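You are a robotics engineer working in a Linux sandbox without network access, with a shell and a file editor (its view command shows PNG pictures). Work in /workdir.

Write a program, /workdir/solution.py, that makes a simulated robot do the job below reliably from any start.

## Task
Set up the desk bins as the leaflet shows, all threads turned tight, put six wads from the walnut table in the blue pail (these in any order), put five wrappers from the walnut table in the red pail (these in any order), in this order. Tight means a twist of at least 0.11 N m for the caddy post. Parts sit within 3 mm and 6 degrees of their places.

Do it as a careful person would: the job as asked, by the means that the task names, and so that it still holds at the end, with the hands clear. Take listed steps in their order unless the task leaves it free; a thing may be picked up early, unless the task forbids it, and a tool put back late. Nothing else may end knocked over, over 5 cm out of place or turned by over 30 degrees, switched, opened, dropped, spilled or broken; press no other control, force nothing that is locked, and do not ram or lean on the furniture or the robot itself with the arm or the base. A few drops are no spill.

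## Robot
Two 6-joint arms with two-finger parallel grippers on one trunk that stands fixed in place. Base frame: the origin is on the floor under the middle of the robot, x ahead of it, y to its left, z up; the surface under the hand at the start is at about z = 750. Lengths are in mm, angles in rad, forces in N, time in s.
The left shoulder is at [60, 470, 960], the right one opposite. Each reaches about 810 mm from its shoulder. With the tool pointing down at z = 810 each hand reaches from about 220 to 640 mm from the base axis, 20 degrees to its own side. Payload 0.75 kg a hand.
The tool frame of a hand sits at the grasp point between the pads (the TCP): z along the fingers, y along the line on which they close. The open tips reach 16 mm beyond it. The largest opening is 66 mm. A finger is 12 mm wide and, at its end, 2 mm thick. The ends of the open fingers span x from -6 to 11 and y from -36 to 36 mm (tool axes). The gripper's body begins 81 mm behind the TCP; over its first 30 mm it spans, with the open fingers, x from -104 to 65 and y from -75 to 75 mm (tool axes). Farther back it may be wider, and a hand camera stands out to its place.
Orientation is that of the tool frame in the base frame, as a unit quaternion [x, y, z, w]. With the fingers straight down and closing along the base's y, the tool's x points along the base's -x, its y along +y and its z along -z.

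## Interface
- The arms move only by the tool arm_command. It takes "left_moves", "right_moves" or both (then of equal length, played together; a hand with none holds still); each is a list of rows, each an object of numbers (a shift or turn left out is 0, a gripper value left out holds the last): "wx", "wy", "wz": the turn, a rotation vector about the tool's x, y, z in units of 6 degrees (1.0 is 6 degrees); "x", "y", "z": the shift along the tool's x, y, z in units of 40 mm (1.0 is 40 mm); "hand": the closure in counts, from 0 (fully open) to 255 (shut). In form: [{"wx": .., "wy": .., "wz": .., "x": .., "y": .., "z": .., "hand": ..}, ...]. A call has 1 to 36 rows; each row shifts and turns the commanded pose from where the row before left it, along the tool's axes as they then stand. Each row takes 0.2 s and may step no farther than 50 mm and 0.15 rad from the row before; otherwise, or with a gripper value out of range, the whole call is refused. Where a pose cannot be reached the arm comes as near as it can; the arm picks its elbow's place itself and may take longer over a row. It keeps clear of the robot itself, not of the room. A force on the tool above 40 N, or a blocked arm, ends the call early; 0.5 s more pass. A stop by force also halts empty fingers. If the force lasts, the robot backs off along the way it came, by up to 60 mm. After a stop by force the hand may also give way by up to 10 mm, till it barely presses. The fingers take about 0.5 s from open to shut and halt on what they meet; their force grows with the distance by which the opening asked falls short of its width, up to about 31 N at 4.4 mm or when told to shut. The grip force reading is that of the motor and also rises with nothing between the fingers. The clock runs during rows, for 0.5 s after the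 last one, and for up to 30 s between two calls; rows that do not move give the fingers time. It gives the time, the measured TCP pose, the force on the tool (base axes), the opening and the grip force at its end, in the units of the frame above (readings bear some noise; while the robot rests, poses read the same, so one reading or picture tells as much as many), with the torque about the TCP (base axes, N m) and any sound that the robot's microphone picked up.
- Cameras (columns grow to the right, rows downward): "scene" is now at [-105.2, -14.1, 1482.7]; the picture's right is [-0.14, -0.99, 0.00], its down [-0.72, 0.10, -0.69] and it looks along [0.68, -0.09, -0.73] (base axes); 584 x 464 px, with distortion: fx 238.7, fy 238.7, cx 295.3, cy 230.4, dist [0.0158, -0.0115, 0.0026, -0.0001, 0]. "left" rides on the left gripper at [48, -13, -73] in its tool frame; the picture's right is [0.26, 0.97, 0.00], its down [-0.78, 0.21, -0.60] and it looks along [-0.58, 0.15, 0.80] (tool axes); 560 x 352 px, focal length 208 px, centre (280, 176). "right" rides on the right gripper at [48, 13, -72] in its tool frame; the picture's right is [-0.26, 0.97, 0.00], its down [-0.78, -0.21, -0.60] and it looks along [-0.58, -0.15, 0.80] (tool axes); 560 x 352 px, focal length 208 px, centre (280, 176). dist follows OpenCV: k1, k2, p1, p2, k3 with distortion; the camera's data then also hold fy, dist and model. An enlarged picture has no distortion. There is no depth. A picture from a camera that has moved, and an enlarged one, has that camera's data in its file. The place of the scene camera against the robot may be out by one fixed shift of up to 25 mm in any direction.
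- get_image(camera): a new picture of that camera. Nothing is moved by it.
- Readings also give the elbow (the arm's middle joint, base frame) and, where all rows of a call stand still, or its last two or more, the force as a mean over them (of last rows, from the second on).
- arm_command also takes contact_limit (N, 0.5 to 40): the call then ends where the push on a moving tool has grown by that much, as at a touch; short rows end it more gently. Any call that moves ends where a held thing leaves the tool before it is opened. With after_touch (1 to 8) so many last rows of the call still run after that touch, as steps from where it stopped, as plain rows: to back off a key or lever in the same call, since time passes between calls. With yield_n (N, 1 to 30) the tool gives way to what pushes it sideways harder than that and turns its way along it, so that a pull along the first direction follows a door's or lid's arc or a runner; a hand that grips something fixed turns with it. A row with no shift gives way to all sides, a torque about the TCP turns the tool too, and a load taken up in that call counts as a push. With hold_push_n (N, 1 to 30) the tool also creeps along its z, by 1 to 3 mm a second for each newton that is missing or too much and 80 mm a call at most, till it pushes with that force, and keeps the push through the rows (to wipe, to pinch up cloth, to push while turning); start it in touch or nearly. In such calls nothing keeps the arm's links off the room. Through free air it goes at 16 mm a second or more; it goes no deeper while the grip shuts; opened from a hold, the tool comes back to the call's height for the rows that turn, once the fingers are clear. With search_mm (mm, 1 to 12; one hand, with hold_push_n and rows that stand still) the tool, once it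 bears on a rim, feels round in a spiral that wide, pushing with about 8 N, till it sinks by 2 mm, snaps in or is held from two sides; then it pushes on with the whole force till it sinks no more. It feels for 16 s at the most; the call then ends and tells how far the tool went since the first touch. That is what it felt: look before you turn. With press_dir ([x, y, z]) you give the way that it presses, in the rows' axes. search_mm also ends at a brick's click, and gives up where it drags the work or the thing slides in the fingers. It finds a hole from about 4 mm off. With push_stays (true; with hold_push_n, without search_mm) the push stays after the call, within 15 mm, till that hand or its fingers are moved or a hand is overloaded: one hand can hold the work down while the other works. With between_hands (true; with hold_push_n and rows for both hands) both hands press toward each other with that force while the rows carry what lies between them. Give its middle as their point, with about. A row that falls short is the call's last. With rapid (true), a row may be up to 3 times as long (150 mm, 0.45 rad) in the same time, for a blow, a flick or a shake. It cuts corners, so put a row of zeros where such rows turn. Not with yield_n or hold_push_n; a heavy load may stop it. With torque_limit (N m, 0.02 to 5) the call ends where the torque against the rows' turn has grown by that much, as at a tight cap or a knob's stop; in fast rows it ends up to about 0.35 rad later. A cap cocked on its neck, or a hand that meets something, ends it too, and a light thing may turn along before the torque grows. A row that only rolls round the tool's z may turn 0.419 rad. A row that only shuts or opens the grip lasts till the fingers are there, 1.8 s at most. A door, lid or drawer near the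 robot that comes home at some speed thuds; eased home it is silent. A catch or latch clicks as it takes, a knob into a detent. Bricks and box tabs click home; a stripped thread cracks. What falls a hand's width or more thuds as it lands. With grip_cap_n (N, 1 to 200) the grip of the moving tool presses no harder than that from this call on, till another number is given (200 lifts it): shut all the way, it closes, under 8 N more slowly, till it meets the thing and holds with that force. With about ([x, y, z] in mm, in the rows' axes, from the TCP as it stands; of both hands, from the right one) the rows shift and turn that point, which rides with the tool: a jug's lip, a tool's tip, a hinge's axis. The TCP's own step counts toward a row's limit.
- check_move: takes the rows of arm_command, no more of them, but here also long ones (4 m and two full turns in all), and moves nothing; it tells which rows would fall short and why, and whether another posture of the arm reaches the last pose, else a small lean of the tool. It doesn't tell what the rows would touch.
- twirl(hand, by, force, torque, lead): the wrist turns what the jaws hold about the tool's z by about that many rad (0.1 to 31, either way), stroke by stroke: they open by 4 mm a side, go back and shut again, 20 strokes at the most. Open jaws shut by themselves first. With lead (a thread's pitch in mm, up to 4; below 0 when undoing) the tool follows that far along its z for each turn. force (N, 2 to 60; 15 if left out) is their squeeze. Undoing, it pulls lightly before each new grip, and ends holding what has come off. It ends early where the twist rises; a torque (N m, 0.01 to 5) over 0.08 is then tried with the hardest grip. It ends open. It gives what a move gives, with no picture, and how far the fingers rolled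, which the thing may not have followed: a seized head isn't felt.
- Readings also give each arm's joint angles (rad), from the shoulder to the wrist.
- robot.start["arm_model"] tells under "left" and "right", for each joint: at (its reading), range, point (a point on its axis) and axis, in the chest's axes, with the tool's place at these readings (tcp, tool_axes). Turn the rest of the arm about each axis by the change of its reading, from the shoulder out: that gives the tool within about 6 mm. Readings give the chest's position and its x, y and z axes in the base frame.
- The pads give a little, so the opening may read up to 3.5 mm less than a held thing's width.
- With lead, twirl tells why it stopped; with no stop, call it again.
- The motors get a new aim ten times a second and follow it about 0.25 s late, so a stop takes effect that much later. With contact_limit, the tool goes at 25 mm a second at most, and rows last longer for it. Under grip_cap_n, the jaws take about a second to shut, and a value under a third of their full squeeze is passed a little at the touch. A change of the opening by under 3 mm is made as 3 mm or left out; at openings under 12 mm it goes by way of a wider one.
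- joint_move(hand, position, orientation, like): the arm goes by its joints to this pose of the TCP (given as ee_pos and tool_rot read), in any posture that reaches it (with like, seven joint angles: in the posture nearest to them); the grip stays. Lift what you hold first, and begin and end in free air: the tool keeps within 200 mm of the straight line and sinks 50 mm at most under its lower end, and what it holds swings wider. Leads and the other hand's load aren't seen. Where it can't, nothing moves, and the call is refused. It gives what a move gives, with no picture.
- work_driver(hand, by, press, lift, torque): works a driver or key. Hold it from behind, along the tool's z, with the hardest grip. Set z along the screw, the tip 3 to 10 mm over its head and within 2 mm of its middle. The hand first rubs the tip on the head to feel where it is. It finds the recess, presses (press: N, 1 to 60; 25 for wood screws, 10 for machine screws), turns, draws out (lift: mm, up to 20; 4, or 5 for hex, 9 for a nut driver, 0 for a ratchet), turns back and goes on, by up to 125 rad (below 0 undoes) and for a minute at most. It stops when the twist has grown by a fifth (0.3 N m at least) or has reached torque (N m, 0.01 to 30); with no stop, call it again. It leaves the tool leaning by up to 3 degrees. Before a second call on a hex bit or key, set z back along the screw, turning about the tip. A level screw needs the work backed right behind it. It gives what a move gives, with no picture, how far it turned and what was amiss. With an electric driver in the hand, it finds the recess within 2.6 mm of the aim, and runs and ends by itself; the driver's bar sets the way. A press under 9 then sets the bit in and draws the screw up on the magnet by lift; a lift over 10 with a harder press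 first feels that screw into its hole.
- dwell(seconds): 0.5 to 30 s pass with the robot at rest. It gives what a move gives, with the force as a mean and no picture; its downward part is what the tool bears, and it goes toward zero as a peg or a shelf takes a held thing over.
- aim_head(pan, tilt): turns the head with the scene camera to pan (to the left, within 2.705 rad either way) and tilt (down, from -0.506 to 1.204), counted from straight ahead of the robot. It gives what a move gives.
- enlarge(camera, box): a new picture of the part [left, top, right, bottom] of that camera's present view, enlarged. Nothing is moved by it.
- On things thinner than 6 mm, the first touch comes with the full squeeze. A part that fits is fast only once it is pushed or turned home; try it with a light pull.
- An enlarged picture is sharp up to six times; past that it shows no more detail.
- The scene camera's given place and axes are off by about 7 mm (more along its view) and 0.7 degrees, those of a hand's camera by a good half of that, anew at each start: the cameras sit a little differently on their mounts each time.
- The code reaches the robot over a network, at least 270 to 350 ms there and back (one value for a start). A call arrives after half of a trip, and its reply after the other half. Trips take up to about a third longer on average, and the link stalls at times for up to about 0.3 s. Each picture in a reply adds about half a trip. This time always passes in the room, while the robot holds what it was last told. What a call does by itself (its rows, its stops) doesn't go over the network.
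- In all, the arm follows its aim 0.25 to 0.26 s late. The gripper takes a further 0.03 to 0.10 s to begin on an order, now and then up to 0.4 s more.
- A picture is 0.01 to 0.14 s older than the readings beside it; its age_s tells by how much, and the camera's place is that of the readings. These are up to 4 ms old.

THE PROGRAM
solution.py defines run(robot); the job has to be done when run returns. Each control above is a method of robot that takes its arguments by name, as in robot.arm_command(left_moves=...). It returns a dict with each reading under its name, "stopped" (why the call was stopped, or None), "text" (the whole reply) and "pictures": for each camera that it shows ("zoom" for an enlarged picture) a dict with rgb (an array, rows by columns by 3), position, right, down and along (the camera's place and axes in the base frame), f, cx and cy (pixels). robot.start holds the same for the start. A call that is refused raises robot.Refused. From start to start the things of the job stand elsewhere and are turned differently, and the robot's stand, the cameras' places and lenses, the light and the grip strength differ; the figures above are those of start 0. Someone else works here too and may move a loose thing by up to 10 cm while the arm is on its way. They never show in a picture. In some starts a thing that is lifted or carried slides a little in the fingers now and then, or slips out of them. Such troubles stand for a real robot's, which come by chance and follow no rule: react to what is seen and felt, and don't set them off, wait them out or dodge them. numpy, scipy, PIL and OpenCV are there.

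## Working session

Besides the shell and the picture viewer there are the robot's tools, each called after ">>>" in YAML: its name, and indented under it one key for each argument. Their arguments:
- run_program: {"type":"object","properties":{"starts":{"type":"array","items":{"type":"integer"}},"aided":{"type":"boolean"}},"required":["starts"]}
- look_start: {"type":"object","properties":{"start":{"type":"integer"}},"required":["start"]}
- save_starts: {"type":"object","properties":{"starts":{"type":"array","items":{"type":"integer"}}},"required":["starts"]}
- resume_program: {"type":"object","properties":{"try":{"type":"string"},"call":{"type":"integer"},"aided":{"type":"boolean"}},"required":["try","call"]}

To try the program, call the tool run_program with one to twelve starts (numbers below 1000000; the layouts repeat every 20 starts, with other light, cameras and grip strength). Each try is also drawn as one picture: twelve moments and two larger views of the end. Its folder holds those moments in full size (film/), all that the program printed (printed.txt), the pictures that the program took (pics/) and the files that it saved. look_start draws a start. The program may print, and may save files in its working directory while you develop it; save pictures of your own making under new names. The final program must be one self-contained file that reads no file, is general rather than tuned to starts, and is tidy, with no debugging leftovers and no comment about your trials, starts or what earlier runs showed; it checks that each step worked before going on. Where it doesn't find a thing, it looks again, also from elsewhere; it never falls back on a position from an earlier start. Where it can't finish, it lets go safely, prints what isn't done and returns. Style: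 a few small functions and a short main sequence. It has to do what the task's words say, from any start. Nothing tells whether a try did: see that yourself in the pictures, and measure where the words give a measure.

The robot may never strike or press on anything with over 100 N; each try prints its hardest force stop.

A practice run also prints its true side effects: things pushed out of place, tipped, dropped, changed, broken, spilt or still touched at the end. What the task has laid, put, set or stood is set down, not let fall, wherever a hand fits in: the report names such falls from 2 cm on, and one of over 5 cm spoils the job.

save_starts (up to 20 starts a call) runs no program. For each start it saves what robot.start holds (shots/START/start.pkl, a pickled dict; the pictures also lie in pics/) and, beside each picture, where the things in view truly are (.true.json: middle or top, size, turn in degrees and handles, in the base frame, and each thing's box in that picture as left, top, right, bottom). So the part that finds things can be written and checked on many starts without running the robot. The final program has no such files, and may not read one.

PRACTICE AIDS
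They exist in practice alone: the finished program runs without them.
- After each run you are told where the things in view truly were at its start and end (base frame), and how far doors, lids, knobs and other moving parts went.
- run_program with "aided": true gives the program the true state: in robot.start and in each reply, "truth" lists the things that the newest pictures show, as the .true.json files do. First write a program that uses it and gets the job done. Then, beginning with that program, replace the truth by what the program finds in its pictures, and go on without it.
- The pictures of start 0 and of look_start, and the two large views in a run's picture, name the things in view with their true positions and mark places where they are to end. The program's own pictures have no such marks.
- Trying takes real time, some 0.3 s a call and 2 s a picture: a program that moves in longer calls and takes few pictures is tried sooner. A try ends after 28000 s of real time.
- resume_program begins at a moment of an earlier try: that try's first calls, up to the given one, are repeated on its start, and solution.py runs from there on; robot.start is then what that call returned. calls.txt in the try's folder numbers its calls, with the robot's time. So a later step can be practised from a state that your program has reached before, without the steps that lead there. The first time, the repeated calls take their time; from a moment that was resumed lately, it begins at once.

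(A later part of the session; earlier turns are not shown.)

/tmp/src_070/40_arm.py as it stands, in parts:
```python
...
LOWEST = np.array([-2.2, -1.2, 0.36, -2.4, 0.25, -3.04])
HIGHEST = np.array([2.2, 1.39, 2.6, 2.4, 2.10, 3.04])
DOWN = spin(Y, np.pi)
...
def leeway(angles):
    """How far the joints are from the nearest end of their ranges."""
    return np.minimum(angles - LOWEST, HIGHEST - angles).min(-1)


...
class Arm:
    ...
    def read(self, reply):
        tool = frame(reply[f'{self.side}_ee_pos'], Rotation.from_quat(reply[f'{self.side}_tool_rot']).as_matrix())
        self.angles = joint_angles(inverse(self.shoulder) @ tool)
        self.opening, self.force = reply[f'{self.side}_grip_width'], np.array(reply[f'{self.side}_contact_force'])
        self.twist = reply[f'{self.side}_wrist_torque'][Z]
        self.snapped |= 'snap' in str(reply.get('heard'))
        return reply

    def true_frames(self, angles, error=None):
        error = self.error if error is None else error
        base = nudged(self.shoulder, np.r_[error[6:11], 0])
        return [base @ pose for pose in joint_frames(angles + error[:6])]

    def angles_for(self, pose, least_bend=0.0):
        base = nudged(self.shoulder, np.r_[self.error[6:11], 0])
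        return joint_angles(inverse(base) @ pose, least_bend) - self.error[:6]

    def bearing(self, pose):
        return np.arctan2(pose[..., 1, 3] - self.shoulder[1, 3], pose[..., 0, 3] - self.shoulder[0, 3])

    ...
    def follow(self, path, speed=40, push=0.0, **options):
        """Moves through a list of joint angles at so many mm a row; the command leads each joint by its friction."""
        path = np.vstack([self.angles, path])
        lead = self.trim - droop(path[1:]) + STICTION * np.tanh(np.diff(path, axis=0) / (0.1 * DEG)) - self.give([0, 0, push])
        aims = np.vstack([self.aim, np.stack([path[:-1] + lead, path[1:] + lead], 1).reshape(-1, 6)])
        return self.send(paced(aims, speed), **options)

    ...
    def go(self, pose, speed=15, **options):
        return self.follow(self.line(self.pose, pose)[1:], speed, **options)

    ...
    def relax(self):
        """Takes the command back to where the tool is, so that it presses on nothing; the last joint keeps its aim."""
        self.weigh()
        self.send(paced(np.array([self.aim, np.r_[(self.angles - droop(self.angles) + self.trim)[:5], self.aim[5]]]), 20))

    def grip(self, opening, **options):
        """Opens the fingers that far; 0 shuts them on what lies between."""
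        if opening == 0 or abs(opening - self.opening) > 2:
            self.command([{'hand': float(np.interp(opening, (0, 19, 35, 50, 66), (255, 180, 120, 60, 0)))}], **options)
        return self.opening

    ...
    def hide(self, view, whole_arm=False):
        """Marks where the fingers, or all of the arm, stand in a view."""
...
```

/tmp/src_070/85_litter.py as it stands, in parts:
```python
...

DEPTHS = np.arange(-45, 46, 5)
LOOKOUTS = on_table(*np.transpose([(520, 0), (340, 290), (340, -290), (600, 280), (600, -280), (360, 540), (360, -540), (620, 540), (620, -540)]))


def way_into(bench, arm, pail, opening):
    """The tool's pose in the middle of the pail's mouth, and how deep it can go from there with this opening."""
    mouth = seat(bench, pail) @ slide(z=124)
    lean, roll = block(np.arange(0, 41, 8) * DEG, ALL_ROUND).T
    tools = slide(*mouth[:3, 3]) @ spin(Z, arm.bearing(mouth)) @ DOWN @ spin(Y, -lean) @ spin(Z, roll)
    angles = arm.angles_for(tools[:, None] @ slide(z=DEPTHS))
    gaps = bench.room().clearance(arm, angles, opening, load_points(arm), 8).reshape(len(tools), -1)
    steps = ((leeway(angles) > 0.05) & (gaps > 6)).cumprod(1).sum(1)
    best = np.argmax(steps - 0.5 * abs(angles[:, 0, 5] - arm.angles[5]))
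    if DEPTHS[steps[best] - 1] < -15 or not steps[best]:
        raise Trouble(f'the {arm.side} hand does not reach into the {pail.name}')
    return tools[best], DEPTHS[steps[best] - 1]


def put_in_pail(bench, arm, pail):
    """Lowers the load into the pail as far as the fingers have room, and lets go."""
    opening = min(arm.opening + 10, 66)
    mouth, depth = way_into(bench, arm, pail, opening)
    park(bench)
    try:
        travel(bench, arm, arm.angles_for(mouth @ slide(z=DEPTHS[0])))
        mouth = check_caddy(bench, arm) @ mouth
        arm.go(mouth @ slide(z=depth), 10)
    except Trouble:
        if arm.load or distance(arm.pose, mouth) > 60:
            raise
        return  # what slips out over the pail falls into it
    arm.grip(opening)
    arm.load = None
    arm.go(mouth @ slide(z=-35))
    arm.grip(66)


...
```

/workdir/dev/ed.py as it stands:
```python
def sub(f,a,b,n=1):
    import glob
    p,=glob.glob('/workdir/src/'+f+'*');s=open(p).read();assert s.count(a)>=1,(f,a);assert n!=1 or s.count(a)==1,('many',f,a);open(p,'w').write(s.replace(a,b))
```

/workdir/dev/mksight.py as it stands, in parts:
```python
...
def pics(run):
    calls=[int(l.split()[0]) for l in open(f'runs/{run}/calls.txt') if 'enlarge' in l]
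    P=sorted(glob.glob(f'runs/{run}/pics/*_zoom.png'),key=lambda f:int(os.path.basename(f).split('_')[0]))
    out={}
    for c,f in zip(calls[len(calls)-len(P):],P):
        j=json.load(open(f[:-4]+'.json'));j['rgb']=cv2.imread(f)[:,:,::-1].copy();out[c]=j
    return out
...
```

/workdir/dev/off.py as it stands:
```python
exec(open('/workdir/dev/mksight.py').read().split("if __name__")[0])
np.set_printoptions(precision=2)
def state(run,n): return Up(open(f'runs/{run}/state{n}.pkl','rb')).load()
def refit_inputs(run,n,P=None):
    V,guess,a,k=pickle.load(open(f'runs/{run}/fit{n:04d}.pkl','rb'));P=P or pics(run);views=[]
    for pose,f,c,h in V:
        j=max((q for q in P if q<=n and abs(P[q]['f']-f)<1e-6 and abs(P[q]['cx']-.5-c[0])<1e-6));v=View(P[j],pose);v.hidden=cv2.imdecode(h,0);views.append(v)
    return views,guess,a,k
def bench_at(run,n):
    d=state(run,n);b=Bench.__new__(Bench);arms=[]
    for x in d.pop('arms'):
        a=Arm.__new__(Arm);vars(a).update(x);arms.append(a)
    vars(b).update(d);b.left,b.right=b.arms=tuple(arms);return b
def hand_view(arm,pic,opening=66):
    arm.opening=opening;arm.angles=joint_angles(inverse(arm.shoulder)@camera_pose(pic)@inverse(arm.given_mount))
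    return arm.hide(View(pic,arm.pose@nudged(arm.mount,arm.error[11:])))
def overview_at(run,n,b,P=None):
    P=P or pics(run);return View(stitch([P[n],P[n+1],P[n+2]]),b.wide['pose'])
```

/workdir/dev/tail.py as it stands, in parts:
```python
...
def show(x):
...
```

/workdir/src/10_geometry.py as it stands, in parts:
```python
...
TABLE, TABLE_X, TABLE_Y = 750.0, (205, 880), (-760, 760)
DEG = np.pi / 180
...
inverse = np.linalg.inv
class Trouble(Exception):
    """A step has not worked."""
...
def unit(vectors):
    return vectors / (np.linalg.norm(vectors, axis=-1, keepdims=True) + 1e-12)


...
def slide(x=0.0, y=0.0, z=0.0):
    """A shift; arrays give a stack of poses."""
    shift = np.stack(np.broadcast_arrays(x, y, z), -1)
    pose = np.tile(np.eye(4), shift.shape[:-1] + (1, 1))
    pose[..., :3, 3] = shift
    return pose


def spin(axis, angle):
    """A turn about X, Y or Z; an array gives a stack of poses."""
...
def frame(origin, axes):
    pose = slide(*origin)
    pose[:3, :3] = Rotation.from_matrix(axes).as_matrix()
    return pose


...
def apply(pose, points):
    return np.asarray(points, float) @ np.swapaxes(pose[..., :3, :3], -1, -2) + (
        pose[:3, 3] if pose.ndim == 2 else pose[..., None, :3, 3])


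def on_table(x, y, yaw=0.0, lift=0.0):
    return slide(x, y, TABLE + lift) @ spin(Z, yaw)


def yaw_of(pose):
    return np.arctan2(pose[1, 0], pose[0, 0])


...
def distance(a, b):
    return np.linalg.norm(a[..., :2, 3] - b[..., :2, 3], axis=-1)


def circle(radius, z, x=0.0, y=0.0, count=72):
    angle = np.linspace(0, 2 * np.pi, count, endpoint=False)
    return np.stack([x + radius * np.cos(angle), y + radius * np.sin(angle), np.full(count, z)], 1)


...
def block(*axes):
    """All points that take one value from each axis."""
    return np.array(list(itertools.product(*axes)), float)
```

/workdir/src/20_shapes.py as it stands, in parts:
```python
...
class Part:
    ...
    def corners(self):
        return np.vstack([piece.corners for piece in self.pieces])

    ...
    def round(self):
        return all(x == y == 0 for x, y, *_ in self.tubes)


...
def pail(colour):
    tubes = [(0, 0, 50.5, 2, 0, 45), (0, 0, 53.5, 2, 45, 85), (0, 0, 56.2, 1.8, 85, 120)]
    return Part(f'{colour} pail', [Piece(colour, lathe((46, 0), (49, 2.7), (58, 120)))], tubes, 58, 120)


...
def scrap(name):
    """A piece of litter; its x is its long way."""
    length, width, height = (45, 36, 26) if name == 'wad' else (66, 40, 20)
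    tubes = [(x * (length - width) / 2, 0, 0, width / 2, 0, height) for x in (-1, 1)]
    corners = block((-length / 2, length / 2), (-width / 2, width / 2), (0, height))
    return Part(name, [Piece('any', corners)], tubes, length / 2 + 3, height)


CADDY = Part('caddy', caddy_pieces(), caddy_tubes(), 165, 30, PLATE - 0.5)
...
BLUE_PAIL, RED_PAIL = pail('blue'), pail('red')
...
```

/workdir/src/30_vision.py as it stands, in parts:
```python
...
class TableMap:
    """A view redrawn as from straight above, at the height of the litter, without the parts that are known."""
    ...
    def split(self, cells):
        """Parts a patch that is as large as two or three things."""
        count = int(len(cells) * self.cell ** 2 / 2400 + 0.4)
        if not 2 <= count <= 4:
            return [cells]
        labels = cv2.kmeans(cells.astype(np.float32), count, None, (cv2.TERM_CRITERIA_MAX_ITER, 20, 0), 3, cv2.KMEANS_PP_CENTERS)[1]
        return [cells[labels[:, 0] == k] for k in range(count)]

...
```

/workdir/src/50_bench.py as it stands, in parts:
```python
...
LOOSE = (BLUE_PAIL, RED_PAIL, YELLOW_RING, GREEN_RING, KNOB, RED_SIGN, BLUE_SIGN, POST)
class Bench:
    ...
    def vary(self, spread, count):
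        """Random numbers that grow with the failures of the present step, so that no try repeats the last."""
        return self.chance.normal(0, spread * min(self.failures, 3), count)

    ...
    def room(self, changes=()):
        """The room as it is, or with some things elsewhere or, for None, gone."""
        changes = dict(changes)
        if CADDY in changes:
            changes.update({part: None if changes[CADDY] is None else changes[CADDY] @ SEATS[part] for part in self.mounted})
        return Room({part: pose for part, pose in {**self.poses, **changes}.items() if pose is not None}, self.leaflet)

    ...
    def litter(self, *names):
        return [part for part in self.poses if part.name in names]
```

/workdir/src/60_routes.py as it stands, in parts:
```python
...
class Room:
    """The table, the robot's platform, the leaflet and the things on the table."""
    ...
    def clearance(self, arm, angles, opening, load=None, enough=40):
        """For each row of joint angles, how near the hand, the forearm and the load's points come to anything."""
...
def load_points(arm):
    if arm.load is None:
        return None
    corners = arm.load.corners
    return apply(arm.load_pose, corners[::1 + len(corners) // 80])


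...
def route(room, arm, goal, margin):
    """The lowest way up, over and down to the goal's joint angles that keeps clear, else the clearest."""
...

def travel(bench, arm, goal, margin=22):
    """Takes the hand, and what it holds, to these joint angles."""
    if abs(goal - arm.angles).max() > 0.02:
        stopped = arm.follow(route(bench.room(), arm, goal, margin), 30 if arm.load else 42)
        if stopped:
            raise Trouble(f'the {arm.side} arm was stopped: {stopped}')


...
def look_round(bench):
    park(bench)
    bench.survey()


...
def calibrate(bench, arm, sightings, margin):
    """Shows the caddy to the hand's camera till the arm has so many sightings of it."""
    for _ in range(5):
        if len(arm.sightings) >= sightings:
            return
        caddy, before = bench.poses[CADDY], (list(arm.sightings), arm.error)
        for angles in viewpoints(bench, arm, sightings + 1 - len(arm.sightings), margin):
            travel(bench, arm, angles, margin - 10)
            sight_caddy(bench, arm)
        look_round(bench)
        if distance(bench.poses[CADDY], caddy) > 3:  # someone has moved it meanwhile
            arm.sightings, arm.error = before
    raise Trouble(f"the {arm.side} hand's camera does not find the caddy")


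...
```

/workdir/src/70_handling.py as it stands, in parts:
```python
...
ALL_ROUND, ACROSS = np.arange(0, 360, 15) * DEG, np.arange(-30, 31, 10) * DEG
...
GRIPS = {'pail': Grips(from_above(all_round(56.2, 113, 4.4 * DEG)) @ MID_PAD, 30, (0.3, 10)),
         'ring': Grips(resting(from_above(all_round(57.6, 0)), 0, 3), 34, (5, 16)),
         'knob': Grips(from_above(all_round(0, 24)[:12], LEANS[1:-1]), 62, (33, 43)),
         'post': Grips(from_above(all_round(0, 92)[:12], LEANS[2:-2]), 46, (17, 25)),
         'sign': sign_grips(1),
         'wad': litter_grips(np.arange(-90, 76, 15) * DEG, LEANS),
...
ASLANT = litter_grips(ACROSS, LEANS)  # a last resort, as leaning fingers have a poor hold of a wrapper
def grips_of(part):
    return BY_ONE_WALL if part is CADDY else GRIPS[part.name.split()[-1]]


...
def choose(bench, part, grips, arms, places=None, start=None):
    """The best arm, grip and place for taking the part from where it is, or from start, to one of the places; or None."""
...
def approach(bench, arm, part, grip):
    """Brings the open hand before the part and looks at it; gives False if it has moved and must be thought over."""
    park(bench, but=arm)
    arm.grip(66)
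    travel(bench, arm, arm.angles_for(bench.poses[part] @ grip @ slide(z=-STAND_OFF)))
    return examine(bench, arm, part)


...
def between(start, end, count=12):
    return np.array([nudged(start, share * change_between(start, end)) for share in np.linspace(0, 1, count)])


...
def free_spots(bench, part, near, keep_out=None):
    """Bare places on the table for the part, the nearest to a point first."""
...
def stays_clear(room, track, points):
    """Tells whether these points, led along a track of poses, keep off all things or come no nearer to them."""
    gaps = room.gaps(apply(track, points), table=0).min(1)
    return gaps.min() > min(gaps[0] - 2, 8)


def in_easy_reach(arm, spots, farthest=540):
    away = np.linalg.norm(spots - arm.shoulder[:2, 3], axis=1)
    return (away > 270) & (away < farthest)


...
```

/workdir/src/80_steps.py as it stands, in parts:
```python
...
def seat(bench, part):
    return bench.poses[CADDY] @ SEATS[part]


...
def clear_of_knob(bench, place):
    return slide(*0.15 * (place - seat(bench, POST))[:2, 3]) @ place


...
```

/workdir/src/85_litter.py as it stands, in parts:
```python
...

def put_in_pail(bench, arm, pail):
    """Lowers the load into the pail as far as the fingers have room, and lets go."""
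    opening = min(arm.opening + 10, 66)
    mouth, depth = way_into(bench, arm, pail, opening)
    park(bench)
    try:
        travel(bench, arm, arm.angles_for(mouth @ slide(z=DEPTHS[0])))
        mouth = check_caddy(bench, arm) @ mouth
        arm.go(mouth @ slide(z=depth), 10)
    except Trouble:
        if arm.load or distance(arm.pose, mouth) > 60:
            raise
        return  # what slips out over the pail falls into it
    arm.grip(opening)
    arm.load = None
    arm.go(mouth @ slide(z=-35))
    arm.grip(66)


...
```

View /tmp/m.png

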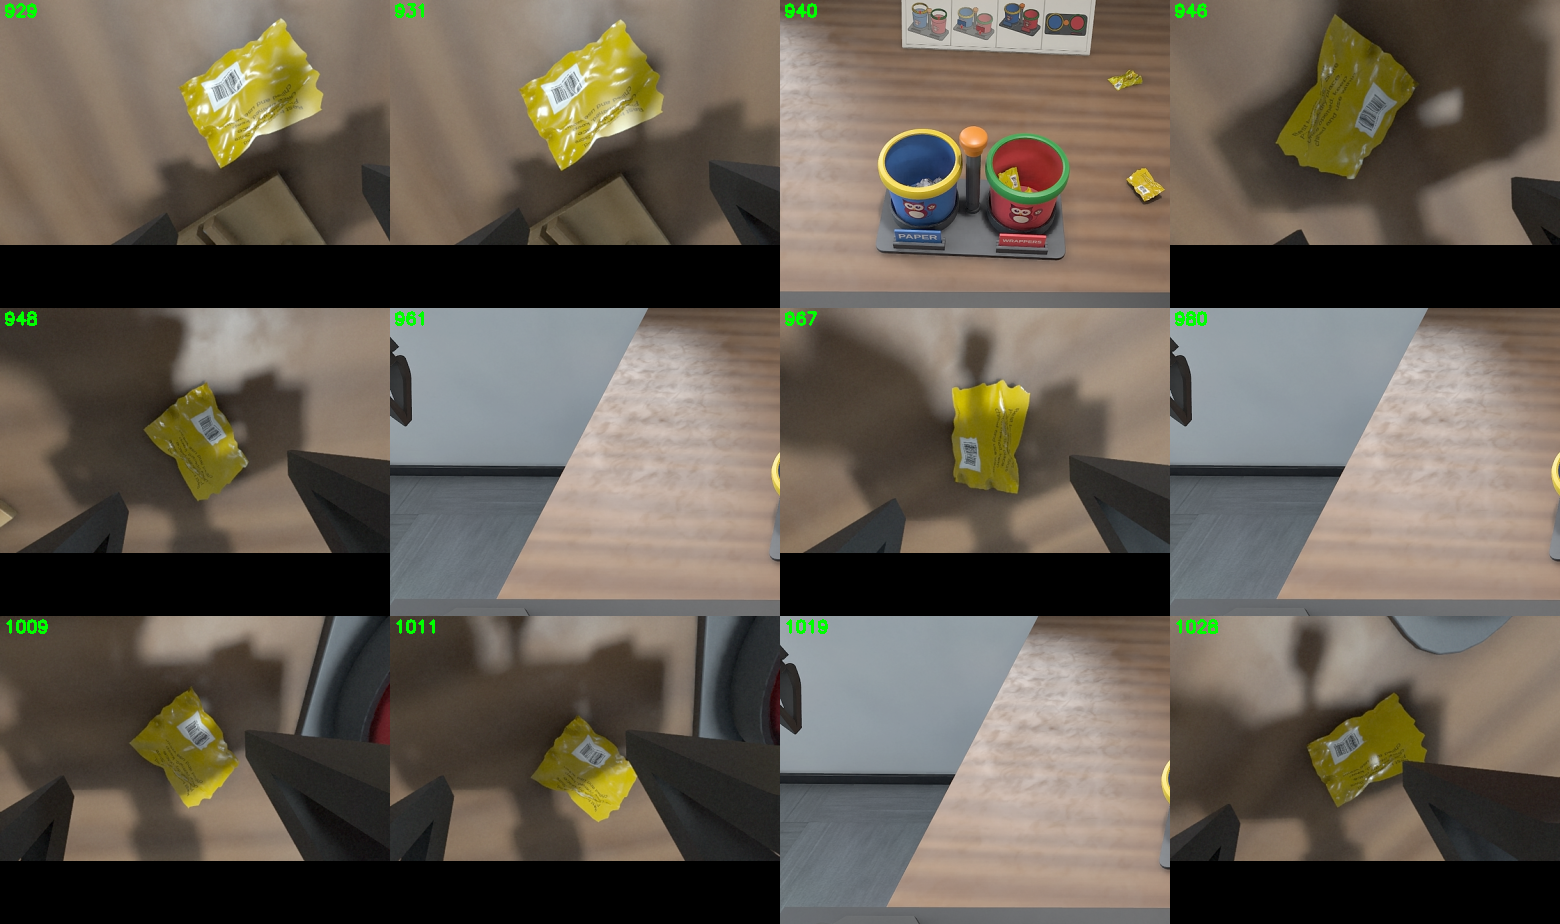

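```bash
cd /workdir && cat > src/72_raking.py <<'EOF'
# ---------------------------------------------------------------- raking litter that the fingers cannot take

RAKE_OPENING, RAKE_LIFT = 18.0, slide(z=30)
TOUCHDOWNS = ((0, 5), (0, -1), (-20, 0), (20, 0))  # how far beside a piece's middle and behind its end the fingertips come down


def raking_poses(bench, arm, track, least_lean):
    """Tool poses that lead both fingertips abreast along a track, leaning as far as the reach demands; or None."""
    lean = np.maximum(np.interp(distance(track, arm.shoulder), (570, 690, 740), (0, 32 * DEG, 52 * DEG)), least_lean)
    heading, roll = block(np.arange(-60, 61, 20) * DEG if least_lean else (0,), ALL_ROUND).T[..., None]
    tools = slide(*track[:, :3, 3].T) @ spin(Z, arm.bearing(track) + heading) @ DOWN @ spin(Y, -lean) @ spin(Z, roll) @ slide(z=-16)
    angles = arm.angles_for(np.stack([tools, RAKE_LIFT @ tools @ slide(z=-35)], 2))
    free = leeway(angles).min((1, 2)) * (abs(np.diff(angles, axis=1)).max((1, 2, 3)) < 0.8)
    askew = abs(tools[:, 0, :3, Y] @ unit((track[-1] - track[0])[:3, 3])) + 2 * abs(tools[:, 0, Z, Y])
    rows = np.flatnonzero((free > 0) & (askew < 0.7))
    gaps = Room(bench.kit(), bench.leaflet + [3, 0]).clearance(arm, angles[rows], RAKE_OPENING, enough=12)
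    gaps = gaps.reshape(-1, 2 * len(track)).min(1)
    merit = np.where(gaps > 4, 1 + gaps / 12 + np.minimum(free[rows], 0.3) - askew[rows], 0)
    return tools[rows[merit.argmax()]] if merit.any() else None


def rake(bench, arm, piece, tools):
    """Sets the fingertips down behind a piece of litter and draws it along with them, unless a close look shows it elsewhere."""
    start = bench.poses[piece]
    approach(bench, arm, piece, inverse(start) @ frame(apply(start, [0, 0, 20]), tools[0, :3, :3]))
    if distance(bench.poses[piece], start) < 5:
        tools = slide(*(bench.poses[piece] - start)[:2, 3]) @ tools
        arm.grip(RAKE_OPENING)
        arm.go(RAKE_LIFT @ tools[0])
        arm.go(tools[0], 8, contact_limit=20)
        arm.relax()
        tools = slide(z=max((arm.pose - tools[0])[2, 3] - 4, 0)) @ tools
        arm.follow(arm.angles_for(tools[1:], LOWEST[2]), 12, push=1)
        arm.go(RAKE_LIFT @ arm.pose)
        look_round(bench)


def rake_free(bench, piece):
    """Rakes a piece of litter to the nearest spot where it can be taken; gives False if there is no way."""
    start, kit = bench.poses[piece], Room(bench.kit(), bench.leaflet)
    spots = free_spots(bench, piece, start[:2, 3] + bench.vary(15, 2))
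    spots = spots[in_easy_reach(bench.left, spots, 560) | in_easy_reach(bench.right, spots, 560)]
    ways = spots - start[:2, 3]
    kinds = np.c_[np.arctan2(*ways.T[::-1]) // (8 * DEG), np.linalg.norm(ways, axis=1) // 50]
    tracks = (between(start, on_table(*spot, yaw_of(start)), 6) for spot in spots[np.sort(np.unique(kinds, axis=0, return_index=True)[1])])
    clear = itertools.islice((track for track in tracks if stays_clear(kit, track, circle(piece.radius, 10, count=12))), 50)
    for lean, (beside, gap), track in itertools.product((0, 25 * DEG, 50 * DEG), TOUCHDOWNS + bench.vary(1.5, 2), clear):
        back = unit((track[0] - track[-1])[:3, 3])
        behind = back * (np.linalg.norm(back @ start[:3, :3] * piece.corners.max(0)) + gap) + np.cross(back, [0, 0, beside])
        for arm in sorted(bench.arms, key=lambda arm: distance(arm.shoulder, start)):
            tools = raking_poses(bench, arm, slide(*behind[:2], 2) @ track, lean)
            if tools is not None and choose(bench, piece, grips_of(piece), bench.arms, start=track[-1]):
                rake(bench, arm, piece, tools)
                return True
    return False


EOF
cat > /tmp/e.py <<'EOF'
exec(open('dev/ed.py').read())
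sub('30','''        """Parts a patch that is as large as two or three things."""
        count = int(len(cells) * self.cell ** 2 / 2400 + 0.4)
''','''        """Parts a patch that is too large or too long for one thing."""
        width, length = np.sqrt(abs(np.linalg.eigvalsh(np.cov(cells.T)))) * self.cell
        count = max(int(len(cells) * self.cell ** 2 / 2400 + 0.4), 1 + (width > 8 and 24 < length < 40))
''')
sub('60','''def travel(bench, arm, goal, margin=22):
    """Takes the hand, and what it holds, to these joint angles."""
    if abs(goal - arm.angles).max() > 0.02:
        stopped = arm.follow(route(bench.room(), arm, goal, margin), 30 if arm.load else 42)
''','''def travel(bench, arm, goal, *onward, margin=22):
    """Takes the hand, and what it holds, to these joint angles, and straight on through any further ones."""
    if onward or abs(goal - arm.angles).max() > 0.02:
        stopped = arm.follow([*route(bench.room(), arm, goal, margin), *onward], 30 if arm.load else 42)
''')
sub('60',"travel(bench, arm, angles, margin - 10)","travel(bench, arm, angles, margin=margin - 10)")
sub('85','''def put_in_pail(bench, arm, pail):''','''def way_round(bench, arm, pose):
    """Joint angles that swing the load in from behind the bins and low over the rim, so that it passes over no other pail."""
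    swing = np.outer(np.linspace(25 * DEG * arm.sign, 0, 15), np.eye(6)[0])
    for lift in range(0, 40, 5):
        path = arm.angles_for(slide(z=lift) @ pose) + swing
        if leeway(path).min() > 0 and bench.room().clearance(arm, path, arm.opening, load_points(arm), 12).min() > 10:
            return path
    return [arm.angles_for(pose)]


def put_in_pail(bench, arm, pail):''')
sub('85',"        travel(bench, arm, arm.angles_for(mouth @ slide(z=DEPTHS[0])))","        travel(bench, arm, *way_round(bench, arm, mouth @ slide(z=DEPTHS[0])))")
EOF
python3 /tmp/e.py; cat > /tmp/s5.py <<'EOF'
exec(open('/workdir/dev/off.py').read())
run='071_start68';P=pics(run)
b=bench_at(run,910)
v=overview_at(run,875,b,P)
for a in b.arms: a.angles=a.home;a.hide(v,whole_arm=True)
b.map=TableMap(v,TABLE_X,TABLE_Y,b.kit(),whole_table=True)
w,=b.litter('wrapper')
def rake(bench,arm,piece,tools): print('   rake',arm.side,show(tools[0]),show(tools[-1]))
c=b.poses[CADDY]
print(show(c))
b.failures=0
for x in (440,460,485):
  for y in (-130,-55,0,70):
    for yaw in (0,45,90,135):
        b.poses[w]=on_table(x,y,yaw*DEG);t=time.time()
        if b.room({w:None}).gaps(apply(b.poses[w],w.corners+[0,0,3])[None],table=0).min()<-3: continue
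        if choose(b,w,GRIPS['wrapper'],b.arms): r='take'
        elif choose(b,w,ASLANT,b.arms): r='aslant'
        else: r=rake_free(b,w)
        print(x,y,yaw,r,f'{time.time()-t:.1f}')
EOF
python3 /tmp/s5.py
```

```text
<[339.32  -1.3  750.  ] y-90.0 t0.0>
440 -130 0 aslant 0.1
440 -130 45 aslant 0.1
   rake right <[ 462.74 -104.39  766.5 ] y-77.2 t25.0> <[ 457.7  -209.55  766.5 ] y-86.1 t25.0>
440 -130 90 True 4.9
440 -130 135 aslant 0.2
440 -55 0 False 9.3
440 -55 45 False 9.1
440 -55 90 False 9.1
440 -55 135 aslant 0.2
440 0 0 False 7.8
440 0 45 False 7.0
440 0 90 False 7.4
440 0 135 False 6.9
440 70 0 aslant 0.2
   rake left <[464.22  55.29 762.28] y73.2 t50.0> <[457.57 212.78 762.28] y85.8 t50.0>
440 70 45 True 7.8
   rake left <[464.45  49.24 762.28] y72.8 t50.0> <[457.85 206.74 762.28] y85.2 t50.0>
440 70 90 True 8.5
   rake left <[464.24  54.65 762.28] y73.2 t50.0> <[457.6  212.14 762.28] y85.8 t50.0>
440 70 135 True 8.1
460 -130 0 aslant 0.1
460 -130 45 aslant 0.1
460 -130 90 aslant 0.1
460 -130 135 aslant 0.2
460 -55 0 False 5.4
460 -55 45 False 4.9
460 -55 90 aslant 0.1
460 -55 135 aslant 0.2
460 0 0 False 7.4
460 0 45 False 7.3
460 0 90 False 7.4
460 0 135 aslant 0.1
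   rake left <[479.35  54.15 766.5 ] y58.2 t25.0> <[495.73 211.39 766.5 ] y72.2 t25.0>
460 70 0 True 5.0
460 70 45 aslant 0.2
460 70 90 aslant 0.1
   rake left <[479.62  48.73 766.5 ] y57.9 t25.0> <[495.26 268.96 766.5 ] y78.0 t25.0>
460 70 135 True 5.3
485 -130 0 take 0.0
485 -130 45 take 0.0
485 -130 90 take 0.0
485 -130 135 take 0.0
   rake right <[484.93 -36.47 766.5 ] y-57.4 t25.0> <[ 497.14 -216.73  766.5 ] y-72.8 t25.0>
485 -55 0 True 1.9
   rake right <[484.5  -30.28 766.5 ] y-57.0 t25.0> <[ 496.74 -210.56  766.5 ] y-72.2 t25.0>
485 -55 45 True 1.6
485 -55 90 aslant 0.1
485 -55 135 aslant 0.1
   rake right <[498.1   19.27 766.5 ] y105.0 t25.0> <[ 552.13 -173.39  766.5 ] y88.0 t25.0>
485 0 0 True 4.7
485 0 45 aslant 0.1
485 0 90 aslant 0.1
485 0 135 aslant 0.1
   rake left <[480.31  51.3  766.5 ] y58.1 t25.0> <[513.81 187.53 766.5 ] y71.0 t25.0>
485 70 0 True 2.4
485 70 45 aslant 0.1
485 70 90 aslant 0.1
   rake left <[479.59  48.38 766.5 ] y57.8 t25.0> <[513.09 184.62 766.5 ] y70.7 t25.0>
485 70 135 True 2.4
```

```bash
cd /workdir && cat > /tmp/s6.py <<'EOF'
exec(open('/tmp/s5.py').read().split("c=b.poses")[0])
arm=b.right
start=on_table(460,-55,0);track=slide(-3,28,2)@between(start,on_table(490,-250,0),6)
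for L in (25,40,50,60):
    lean=np.full(6,L*DEG)
    heading, roll = block(np.arange(-60, 91, 15) * DEG, np.array([0,np.pi])).T[..., None]
    tools = slide(*track[:, :3, 3].T) @ spin(Z, arm.bearing(track) + heading) @ DOWN @ spin(Y, -lean) @ spin(Z, roll) @ slide(z=-16)
    angles = arm.angles_for(np.stack([tools, RAKE_LIFT @ tools @ slide(z=-35)], 2))
    free = leeway(angles).min((1, 2)) * (abs(np.diff(angles, axis=1)).max((1, 2, 3)) < 0.8)
    askew = abs(tools[:, 0, :3, Y] @ unit((track[-1] - track[0])[:3, 3])) + 2 * abs(tools[:, 0, Z, Y])
    gaps = Room(b.kit(), b.leaflet + [3, 0]).clearance(arm, angles, RAKE_OPENING, enough=12).reshape(-1,12)
    for k in range(len(tools)):
        if askew[k]<0.8: print(L,round(heading[k,0]/DEG),round(roll[k,0]/DEG),round(free[k],2),round(askew[k],2),gaps[k].round()[:6],np.minimum(angles[k] - LOWEST, HIGHEST - angles[k]).min((0,1)).argmin())
EOF
python3 /tmp/s6.py
```

```text
25 0 0 0.01 0.77 [-9. -6. -9. -5. -8. -7.] 4
25 0 180 -0.03 0.77 [-9. -7. -9. -3. -8. -5.] 5
25 15 0 0.06 0.58 [-7. -5. -9. -9. -9. -1.] 4
25 15 180 0.06 0.58 [-8. -4. -9. -5. -8.  5.] 4
25 30 0 0.2 0.35 [-9. -9. -5. -1. -9.  9.] 4
25 30 180 0.2 0.35 [-9. -1. -7.  2. -7. 10.] 4
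25 45 0 0.29 0.1 [-6. -0. -7.  7. -5. 12.] 1
25 45 180 0.29 0.1 [-6.  5. -7.  6. -5. 12.] 1
25 60 0 0.22 0.16 [-5.  7. -5. 12.  9. 12.] 1
25 60 180 0.22 0.16 [-7.  6. -4. 12.  3. 12.] 1
25 75 0 0.12 0.41 [-4. 12.  7. 12.  9. 12.] 1
25 75 180 0.12 0.41 [-5. 12. -5. 12. 10. 12.] 1
25 90 0 -0.12 0.63 [ 9. 12.  9. 12.  9. 12.] 2
25 90 180 -0.12 0.63 [-2. 12.  4. 12. 11. 12.] 2
40 0 0 -0.0 0.77 [-15.  -5.  -9.  -8.  -8.  -7.] 3
40 0 180 -0.0 0.77 [-15.  -6.  -9.  -7.  -8.  -3.] 3
40 15 0 -0.01 0.58 [-11.  -9.  -7.  -7.  -5.  -4.] 4
40 15 180 -0.01 0.58 [-11.  -7.  -9.  -5.  -9.  -5.] 4
40 30 0 0.19 0.35 [-8. -7. -5. -7. -6. 10.] 4
40 30 180 0.19 0.35 [-7. -5. -6. -5. -6.  9.] 4
40 45 0 0.31 0.1 [-6. -9. -4.  8.  7. 12.] 1
40 45 180 0.31 0.1 [-5. -7. -6.  7.  4. 12.] 1
40 60 0 0.22 0.16 [-5.  8.  7. 12.  7. 12.] 1
40 60 180 0.22 0.16 [-7.  7. -3. 12. 10. 12.] 1
40 75 0 0.08 0.41 [ 7. 12.  7. 12.  7. 12.] 1
40 75 180 0.08 0.41 [-0. 12. 10. 12. 10. 12.] 1
40 90 0 -0.37 0.63 [ 7. 12.  7. 12.  7. 12.] 2
40 90 180 -0.37 0.63 [10. 12. 10. 12. 10. 12.] 2
50 0 0 -0.76 0.77 [-39.  -9. -10.  -8.  -9.  -5.] 3
50 0 180 -0.76 0.77 [-39.  -9. -10.  -8.  -6.  -5.] 3
50 15 0 -0.12 0.58 [-14.  -7.  -7.  -5.  -6.  -5.] 3
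50 15 180 -0.12 0.58 [-14.  -9.  -7.  -8.  -4.  -8.] 3
50 30 0 0.29 0.35 [-8. -5. -4. -5.  3. 12.] 4
50 30 180 0.29 0.35 [-7. -7. -6. -5. -4. 12.] 4
50 45 0 0.29 0.1 [-5. -5. -3. 12.  5. 12.] 1
50 45 180 0.29 0.1 [-6. -3. -4.  9. -4. 12.] 1
50 60 0 0.18 0.16 [-2. 12.  5. 12.  5. 12.] 1
50 60 180 0.18 0.16 [-4.  9. -4. 12. -4. 12.] 1
50 75 0 0.02 0.41 [ 5. 12.  5. 12.  5. 12.] 1
50 75 180 0.02 0.41 [-4. 12. -4. 12. -4. 12.] 1
50 90 0 -0.37 0.63 [ 6. 12.  5. 12.  5. 12.] 2
50 90 180 -0.37 0.63 [-3. 12. -4. 12. -4. 12.] 2
60 0 0 -0.76 0.77 [-25.  -6. -14.  -7. -14.  -5.] 3
60 0 180 -0.76 0.77 [-32.  -7. -32.  -8. -32.  -7.] 3
60 15 0 -0.22 0.58 [-14.  -9. -14.  -6. -14.   2.] 3
60 15 180 -0.22 0.58 [-32.  -9. -32.  -5. -32.  -5.] 3
60 30 0 0.26 0.35 [-14.  -9. -14.  -1. -14.  12.] 5
60 30 180 0.26 0.35 [-32.  -6. -32.  -8. -32.  12.] 3
60 45 0 0.24 0.1 [-14.  -2. -14.  12. -14.  12.] 1
60 45 180 0.24 0.1 [-32.  -8. -32.  10. -32.  -4.] 1
60 60 0 0.12 0.16 [-14.  12. -14.  12. -14.  12.] 1
60 60 180 0.12 0.16 [-32.  12. -32.   8. -32.  -4.] 1
60 75 0 -0.06 0.41 [-14.  12. -14.  12. -14.  12.] 1
60 75 180 -0.06 0.41 [-32.  12. -32.  12. -32.  -0.] 1
60 90 0 -0.37 0.63 [-11.  12. -14.  12. -14.  12.] 2
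60 90 180 -0.37 0.63 [-28.  12. -32.  12. -32.  12.] 2
```

```bash
cd /workdir && cat > /tmp/e.py <<'EOF'
exec(open('dev/ed.py').read())
sub('72',"np.arange(-60, 61, 20) * DEG if least_lean","np.arange(-75, 76, 15) * DEG if least_lean")
sub('72',"(0, 25 * DEG, 50 * DEG)","(0, 25 * DEG, 42 * DEG)")
sub('60',"30 if arm.load else 42)","30 if arm.load in LOOSE else 42)")
EOF
python3 /tmp/e.py; python3 /tmp/s5.py | grep -v "rake\|^485" | awk '{printf "%s | ",$0} NR%4==1{print ""}'
cat > /tmp/s7.py <<'EOF'
exec(open('/workdir/dev/off.py').read())
for run,st in (('071_start68',817),('071_start87',1007),('071_start69',801),('071_start77',769)):
  b=bench_at(run,st)
  for arm in b.arms:
    for pail in (BLUE_PAIL,RED_PAIL):
      for name in ('wad','wrapper'):
        arm.angles=arm.home;arm.load=scrap(name);arm.load_pose=inverse(GRIPS[name].poses[np.argmin(GRIPS[name].costs)]);arm.opening=38
        m,d=way_into(b,arm,pail,48);p=way_round(b,arm,m@slide(z=-45));T=arm.true_frames(np.array(p))[-1]
        print(run,arm.side,pail.name,name,len(p),d,show(T[0]),show(T[-1]))
        arm.load=None
EOF
python3 /tmp/s7.py
```

```text
<[339.32  -1.3  750.  ] y-90.0 t0.0> | 
440 -130 0 aslant 0.1 | 440 -130 45 aslant 0.1 | 440 -130 90 True 3.3 | 440 -130 135 aslant 0.2 | 
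440 -55 0 False 10.3 | 440 -55 45 False 9.6 | 440 -55 90 False 9.6 | 440 -55 135 aslant 0.2 | 
440 0 0 False 7.8 | 440 0 45 False 7.4 | 440 0 90 False 8.7 | 440 0 135 False 7.4 | 
440 70 0 aslant 0.1 | 440 70 45 True 7.6 | 440 70 90 True 7.2 | 440 70 135 True 7.6 | 
460 -130 0 aslant 0.1 | 460 -130 45 aslant 0.1 | 460 -130 90 aslant 0.1 | 460 -130 135 aslant 0.1 | 
460 -55 0 True 3.0 | 460 -55 45 True 3.0 | 460 -55 90 aslant 0.1 | 460 -55 135 aslant 0.2 | 
460 0 0 True 7.5 | 460 0 45 True 7.2 | 460 0 90 False 7.7 | 460 0 135 aslant 0.1 | 
460 70 0 True 5.8 | 460 70 45 aslant 0.2 | 460 70 90 aslant 0.1 | 460 70 135 True 5.7 | 
071_start68 left blue pail wad 15 25 <[490.26 241.74 927.08] y136.8 t0.0> <[352.79  78.56 927.  ] y111.8 t0.0>
071_start68 left blue pail wrapper 15 25 <[490.26 241.74 927.08] y136.8 t0.0> <[352.79  78.56 927.  ] y111.8 t0.0>
071_start68 left red pail wad 15 10 <[548.12 104.28 945.42] y-52.6 t16.0> <[347.12 -70.48 945.26] y-77.6 t16.0>
071_start68 left red pail wrapper 1 10 <[347.12 -70.48 925.26] y-77.6 t16.0> <[347.12 -70.48 925.26] y-77.6 t16.0>
071_start68 right blue pail wad 15 10 <[ 548.   -101.27  930.55] y52.5 t16.0> <[346.95  67.62 930.26] y77.5 t16.0>
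071_start68 right blue pail wrapper 1 10 <[346.95  67.62 925.26] y77.5 t16.0> <[346.95  67.62 925.26] y77.5 t16.0>
071_start68 right red pail wad 15 25 <[ 490.44 -238.89  927.26] y-137.0 t0.0> <[352.94 -81.44 927.  ] y-112.0 t0.0>
071_start68 right red pail wrapper 15 25 <[ 490.44 -238.89  927.26] y-137.0 t0.0> <[352.94 -81.44 927.  ] y-112.0 t0.0>
071_start87 left blue pail wad 15 25 <[504.93 245.2  925.45] y137.8 t0.2> <[366.89  74.33 927.  ] y112.8 t0.0>
071_start87 left blue pail wrapper 15 25 <[504.93 245.2  925.45] y137.8 t0.2> <[366.89  74.33 927.  ] y112.8 t0.0>
071_start87 left red pail wad 1 5 <[354.74 -74.64 925.26] y-122.5 t16.0> <[354.74 -74.64 925.26] y-122.5 t16.0>
071_start87 left red pail wrapper 1 5 <[354.74 -74.64 925.26] y-122.5 t16.0> <[354.74 -74.64 925.26] y-122.5 t16.0>
071_start87 right blue pail wad 15 10 <[ 559.47 -109.73  931.28] y51.1 t16.1> <[360.8   63.52 930.26] y76.2 t16.0>
071_start87 right blue pail wrapper 1 10 <[360.8   63.52 925.26] y76.2 t16.0> <[360.8   63.52 925.26] y76.2 t16.0>
071_start87 right red pail wad 15 25 <[ 496.32 -244.76  927.68] y-138.0 t0.1> <[360.64 -85.55 927.  ] y-113.0 t0.0>
071_start87 right red pail wrapper 15 25 <[ 496.32 -244.76  927.68] y-138.0 t0.1> <[360.64 -85.55 927.  ] y-113.0 t0.0>
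071_start69 left blue pail wad 15 25 <[498.24 247.49 925.84] y138.1 t0.2> <[363.27  83.82 927.  ] y113.1 t0.0>
071_start69 left blue pail wrapper 15 25 <[498.24 247.49 925.84] y138.1 t0.2> <[363.27  83.82 927.  ] y113.1 t0.0>
071_start69 left red pail wad 15 10 <[554.93 109.28 943.5 ] y-51.6 t15.8> <[356.26 -65.33 945.26] y-76.6 t16.0>
071_start69 left red pail wrapper 1 10 <[356.26 -65.33 925.26] y-76.6 t16.0> <[356.26 -65.33 925.26] y-76.6 t16.0>
071_start69 right blue pail wad 15 10 <[ 558.76 -104.42  945.08] y51.9 t16.0> <[357.32  72.94 945.26] y76.9 t16.0>
071_start69 right blue pail wrapper 1 10 <[357.32  72.94 925.26] y76.9 t16.0> <[357.32  72.94 925.26] y76.9 t16.0>
071_start69 right red pail wad 15 25 <[ 500.23 -241.67  926.93] y-137.5 t0.1> <[362.27 -76.18 927.  ] y-112.5 t0.0>
071_start69 right red pail wrapper 15 25 <[ 500.23 -241.67  926.93] y-137.5 t0.1> <[362.27 -76.18 927.  ] y-112.5 t0.0>Traceback (most recent call last):
  File "/tmp/s7.py", line 3, in <module>
    b=bench_at(run,st)
  File "<string>", line 10, in bench_at
  File "<string>", line 3, in state
FileNotFoundError: [Errno 2] No such file or directory: 'runs/071_start77/state769.pkl'
```

```bash
cd /workdir && cat > /tmp/e.py <<'EOF'
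exec(open('dev/ed.py').read())
s=open('src/85_litter.py').read()
a,b=s.index('def way_into'),s.index('def put_in_pail')
s=s[:a]+'''def way_into(bench, arm, pail, opening):
    """Joint angles that bring the load over the pail, the tool's pose in its mouth, and how deep it can go with this opening.

    The arm swings in from behind the bins and low over the rim, so that the load passes over no other pail.
    """
    mouth, room = seat(bench, pail) @ slide(z=124), bench.room()
    lean, roll = block(np.arange(0, 41, 8) * DEG, ALL_ROUND).T
    tools = slide(*mouth[:3, 3]) @ spin(Z, arm.bearing(mouth)) @ DOWN @ spin(Y, -lean) @ spin(Z, roll)
    angles = arm.angles_for(tools[:, None] @ slide(z=DEPTHS))
    gaps = room.clearance(arm, angles, opening, load_points(arm), 8).reshape(len(tools), -1)
    steps = ((leeway(angles) > 0.05) & (gaps > 6)).cumprod(1).sum(1)
    swings = arm.angles_for(clear_of_knob(bench, mouth) @ inverse(mouth) @ tools @ slide(z=DEPTHS[0]))[:, None] + arm.sign * SWING
    clear = room.clearance(arm, swings, arm.opening, load_points(arm), 11).reshape(len(tools), -1).min(1) > 10
    clear &= leeway(swings).min(1) > 0.02
    best = np.argmax(np.where(DEPTHS[steps] > -15, steps + 6 * clear - 0.5 * abs(angles[:, 0, 5] - arm.angles[5]), -99))
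    if DEPTHS[steps[best]] <= -15:
        raise Trouble(f'the {arm.side} hand does not reach into the {pail.name}')
    return swings[best] if clear[best] else angles[best, :1], tools[best], DEPTHS[steps[best] - 1]


'''+s[b:]
open('src/85_litter.py','w').write(s)
sub('85',"DEPTHS[steps] > -15, steps","steps > 6, steps")
sub('85',"if DEPTHS[steps[best]] <= -15:","if steps[best] <= 6:")
sub('85',"DEPTHS = np.arange(-45, 46, 5)\n","DEPTHS = np.arange(-45, 46, 5)\nSWING = np.outer(np.linspace(25, 0, 18) * DEG, [1, 0, 0, 0, 0, 0])\n")
sub('85',"    mouth, depth = way_into(","    way, mouth, depth = way_into(")
sub('85',"travel(bench, arm, *way_round(bench, arm, mouth @ slide(z=DEPTHS[0])))","travel(bench, arm, *way)")
EOF
python3 /tmp/e.py
cat > /tmp/s7.py <<'EOF'
exec(open('/workdir/dev/off.py').read())
for run,st in (('071_start68',817),('071_start87',1007),('071_start69',801),('071_start70',838)):
  b=bench_at(run,st)
  for arm in b.arms:
    for pail in (BLUE_PAIL,RED_PAIL):
      if (pail is BLUE_PAIL)==(arm is b.left): continue
      for name in ('wad','wrapper'):
        arm.angles=arm.home;arm.load=scrap(name);arm.load_pose=inverse(GRIPS[name].poses[np.argmin(GRIPS[name].costs)]);arm.opening=38
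        t=time.time();p,m,d=way_into(b,arm,pail,48);T=arm.true_frames(np.array(p))[-1]
        print(run,arm.side,pail.name,name,len(p),d,show(T[0]),show(T[-1]),f'{time.time()-t:.1f}')
        arm.load=None
EOF
python3 /tmp/s7.py
```

```text
071_start68 left red pail wad 18 10 <[553.19  93.39 925.43] y-52.6 t16.0> <[347.13 -82.48 925.26] y-77.6 t16.0> 0.4
071_start68 left red pail wrapper 18 10 <[553.19  93.39 925.43] y-52.6 t16.0> <[347.13 -82.48 925.26] y-77.6 t16.0> 0.4
071_start68 right blue pail wad 18 10 <[553.07 -90.39 925.55] y52.5 t16.0> <[346.93  79.62 925.26] y77.5 t16.0> 0.4
071_start68 right blue pail wrapper 18 10 <[553.07 -90.39 925.55] y52.5 t16.0> <[346.93  79.62 925.26] y77.5 t16.0> 0.4
071_start87 left red pail wad 1 5 <[354.74 -74.64 925.26] y-122.5 t16.0> <[354.74 -74.64 925.26] y-122.5 t16.0> 0.4
071_start87 left red pail wrapper 1 5 <[354.74 -74.64 925.26] y-122.5 t16.0> <[354.74 -74.64 925.26] y-122.5 t16.0> 0.4
071_start87 right blue pail wad 18 10 <[564.96 -99.05 926.31] y51.1 t16.1> <[361.27  75.51 925.26] y76.2 t16.0> 0.4
071_start87 right blue pail wrapper 18 10 <[564.96 -99.05 926.31] y51.1 t16.1> <[361.27  75.51 925.26] y76.2 t16.0> 0.4
071_start69 left red pail wad 18 10 <[559.92  98.45 923.45] y-51.6 t15.8> <[356.19 -77.33 925.26] y-76.6 t16.0> 0.4
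071_start69 left red pail wrapper 18 10 <[559.92  98.45 923.45] y-51.6 t15.8> <[356.19 -77.33 925.26] y-76.6 t16.0> 0.4
071_start69 right blue pail wad 1 10 <[357.32  72.94 925.26] y76.9 t16.0> <[357.32  72.94 925.26] y76.9 t16.0> 0.4
071_start69 right blue pail wrapper 1 10 <[357.32  72.94 925.26] y76.9 t16.0> <[357.32  72.94 925.26] y76.9 t16.0> 0.4
071_start70 left red pail wad 18 10 <[556.25  87.27 926.17] y-52.6 t16.1> <[348.21 -85.45 925.26] y-77.6 t16.0> 0.4
071_start70 left red pail wrapper 18 10 <[556.25  87.27 926.17] y-52.6 t16.1> <[348.21 -85.45 925.26] y-77.6 t16.0> 0.4
071_start70 right blue pail wad 18 10 <[ 560.91 -101.85  924.1 ] y51.5 t15.9> <[358.11  76.48 925.26] y76.5 t16.0> 0.4
071_start70 right blue pail wrapper 18 10 <[ 560.91 -101.85  924.1 ] y51.5 t15.9> <[358.11  76.48 925.26] y76.5 t16.0> 0.4
```

```bash
cd /workdir && cat > /tmp/e.py <<'EOF'
exec(open('dev/ed.py').read())
sub('85',"block(np.arange(0, 41, 8) * DEG, ALL_ROUND)","block(np.array([0, 8, 16, 20, 24, 28, 34, 40]) * DEG, ALL_ROUND)")
EOF
python3 /tmp/e.py; python3 /tmp/s7.py | cut -c1-150
```

```text
071_start68 left red pail wad 18 10 <[553.19  93.39 925.43] y-52.6 t16.0> <[347.13 -82.48 925.26] y-77.6 t16.0> 0.6
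071_start68 left red pail wrapper 18 10 <[553.19  93.39 925.43] y-52.6 t16.0> <[347.13 -82.48 925.26] y-77.6 t16.0> 0.6
071_start68 right blue pail wad 18 10 <[553.07 -90.39 925.55] y52.5 t16.0> <[346.93  79.62 925.26] y77.5 t16.0> 0.6
071_start68 right blue pail wrapper 18 10 <[553.07 -90.39 925.55] y52.5 t16.0> <[346.93  79.62 925.26] y77.5 t16.0> 0.6
071_start87 left red pail wad 1 5 <[354.74 -74.64 925.26] y-122.5 t16.0> <[354.74 -74.64 925.26] y-122.5 t16.0> 0.7
071_start87 left red pail wrapper 1 5 <[354.74 -74.64 925.26] y-122.5 t16.0> <[354.74 -74.64 925.26] y-122.5 t16.0> 0.6
071_start87 right blue pail wad 18 10 <[564.96 -99.05 926.31] y51.1 t16.1> <[361.27  75.51 925.26] y76.2 t16.0> 0.6
071_start87 right blue pail wrapper 18 10 <[564.96 -99.05 926.31] y51.1 t16.1> <[361.27  75.51 925.26] y76.2 t16.0> 0.8
071_start69 left red pail wad 18 10 <[559.92  98.45 923.45] y-51.6 t15.8> <[356.19 -77.33 925.26] y-76.6 t16.0> 0.6
071_start69 left red pail wrapper 18 10 <[559.92  98.45 923.45] y-51.6 t15.8> <[356.19 -77.33 925.26] y-76.6 t16.0> 0.6
071_start69 right blue pail wad 1 10 <[357.32  72.94 925.26] y76.9 t16.0> <[357.32  72.94 925.26] y76.9 t16.0> 0.7
071_start69 right blue pail wrapper 1 10 <[357.32  72.94 925.26] y76.9 t16.0> <[357.32  72.94 925.26] y76.9 t16.0> 0.6
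071_start70 left red pail wad 18 10 <[556.25  87.27 926.17] y-52.6 t16.1> <[348.21 -85.45 925.26] y-77.6 t16.0> 0.6
071_start70 left red pail wrapper 18 10 <[556.25  87.27 926.17] y-52.6 t16.1> <[348.21 -85.45 925.26] y-77.6 t16.0> 0.6
071_start70 right blue pail wad 18 10 <[ 560.91 -101.85  924.1 ] y51.5 t15.9> <[358.11  76.48 925.26] y76.5 t16.0> 0.7
071_start70 right blue pail wrapper 18 10 <[ 560.91 -101.85  924.1 ] y51.5 t15.9> <[358.11  76.48 925.26] y76.5 t16.0> 0.7
```

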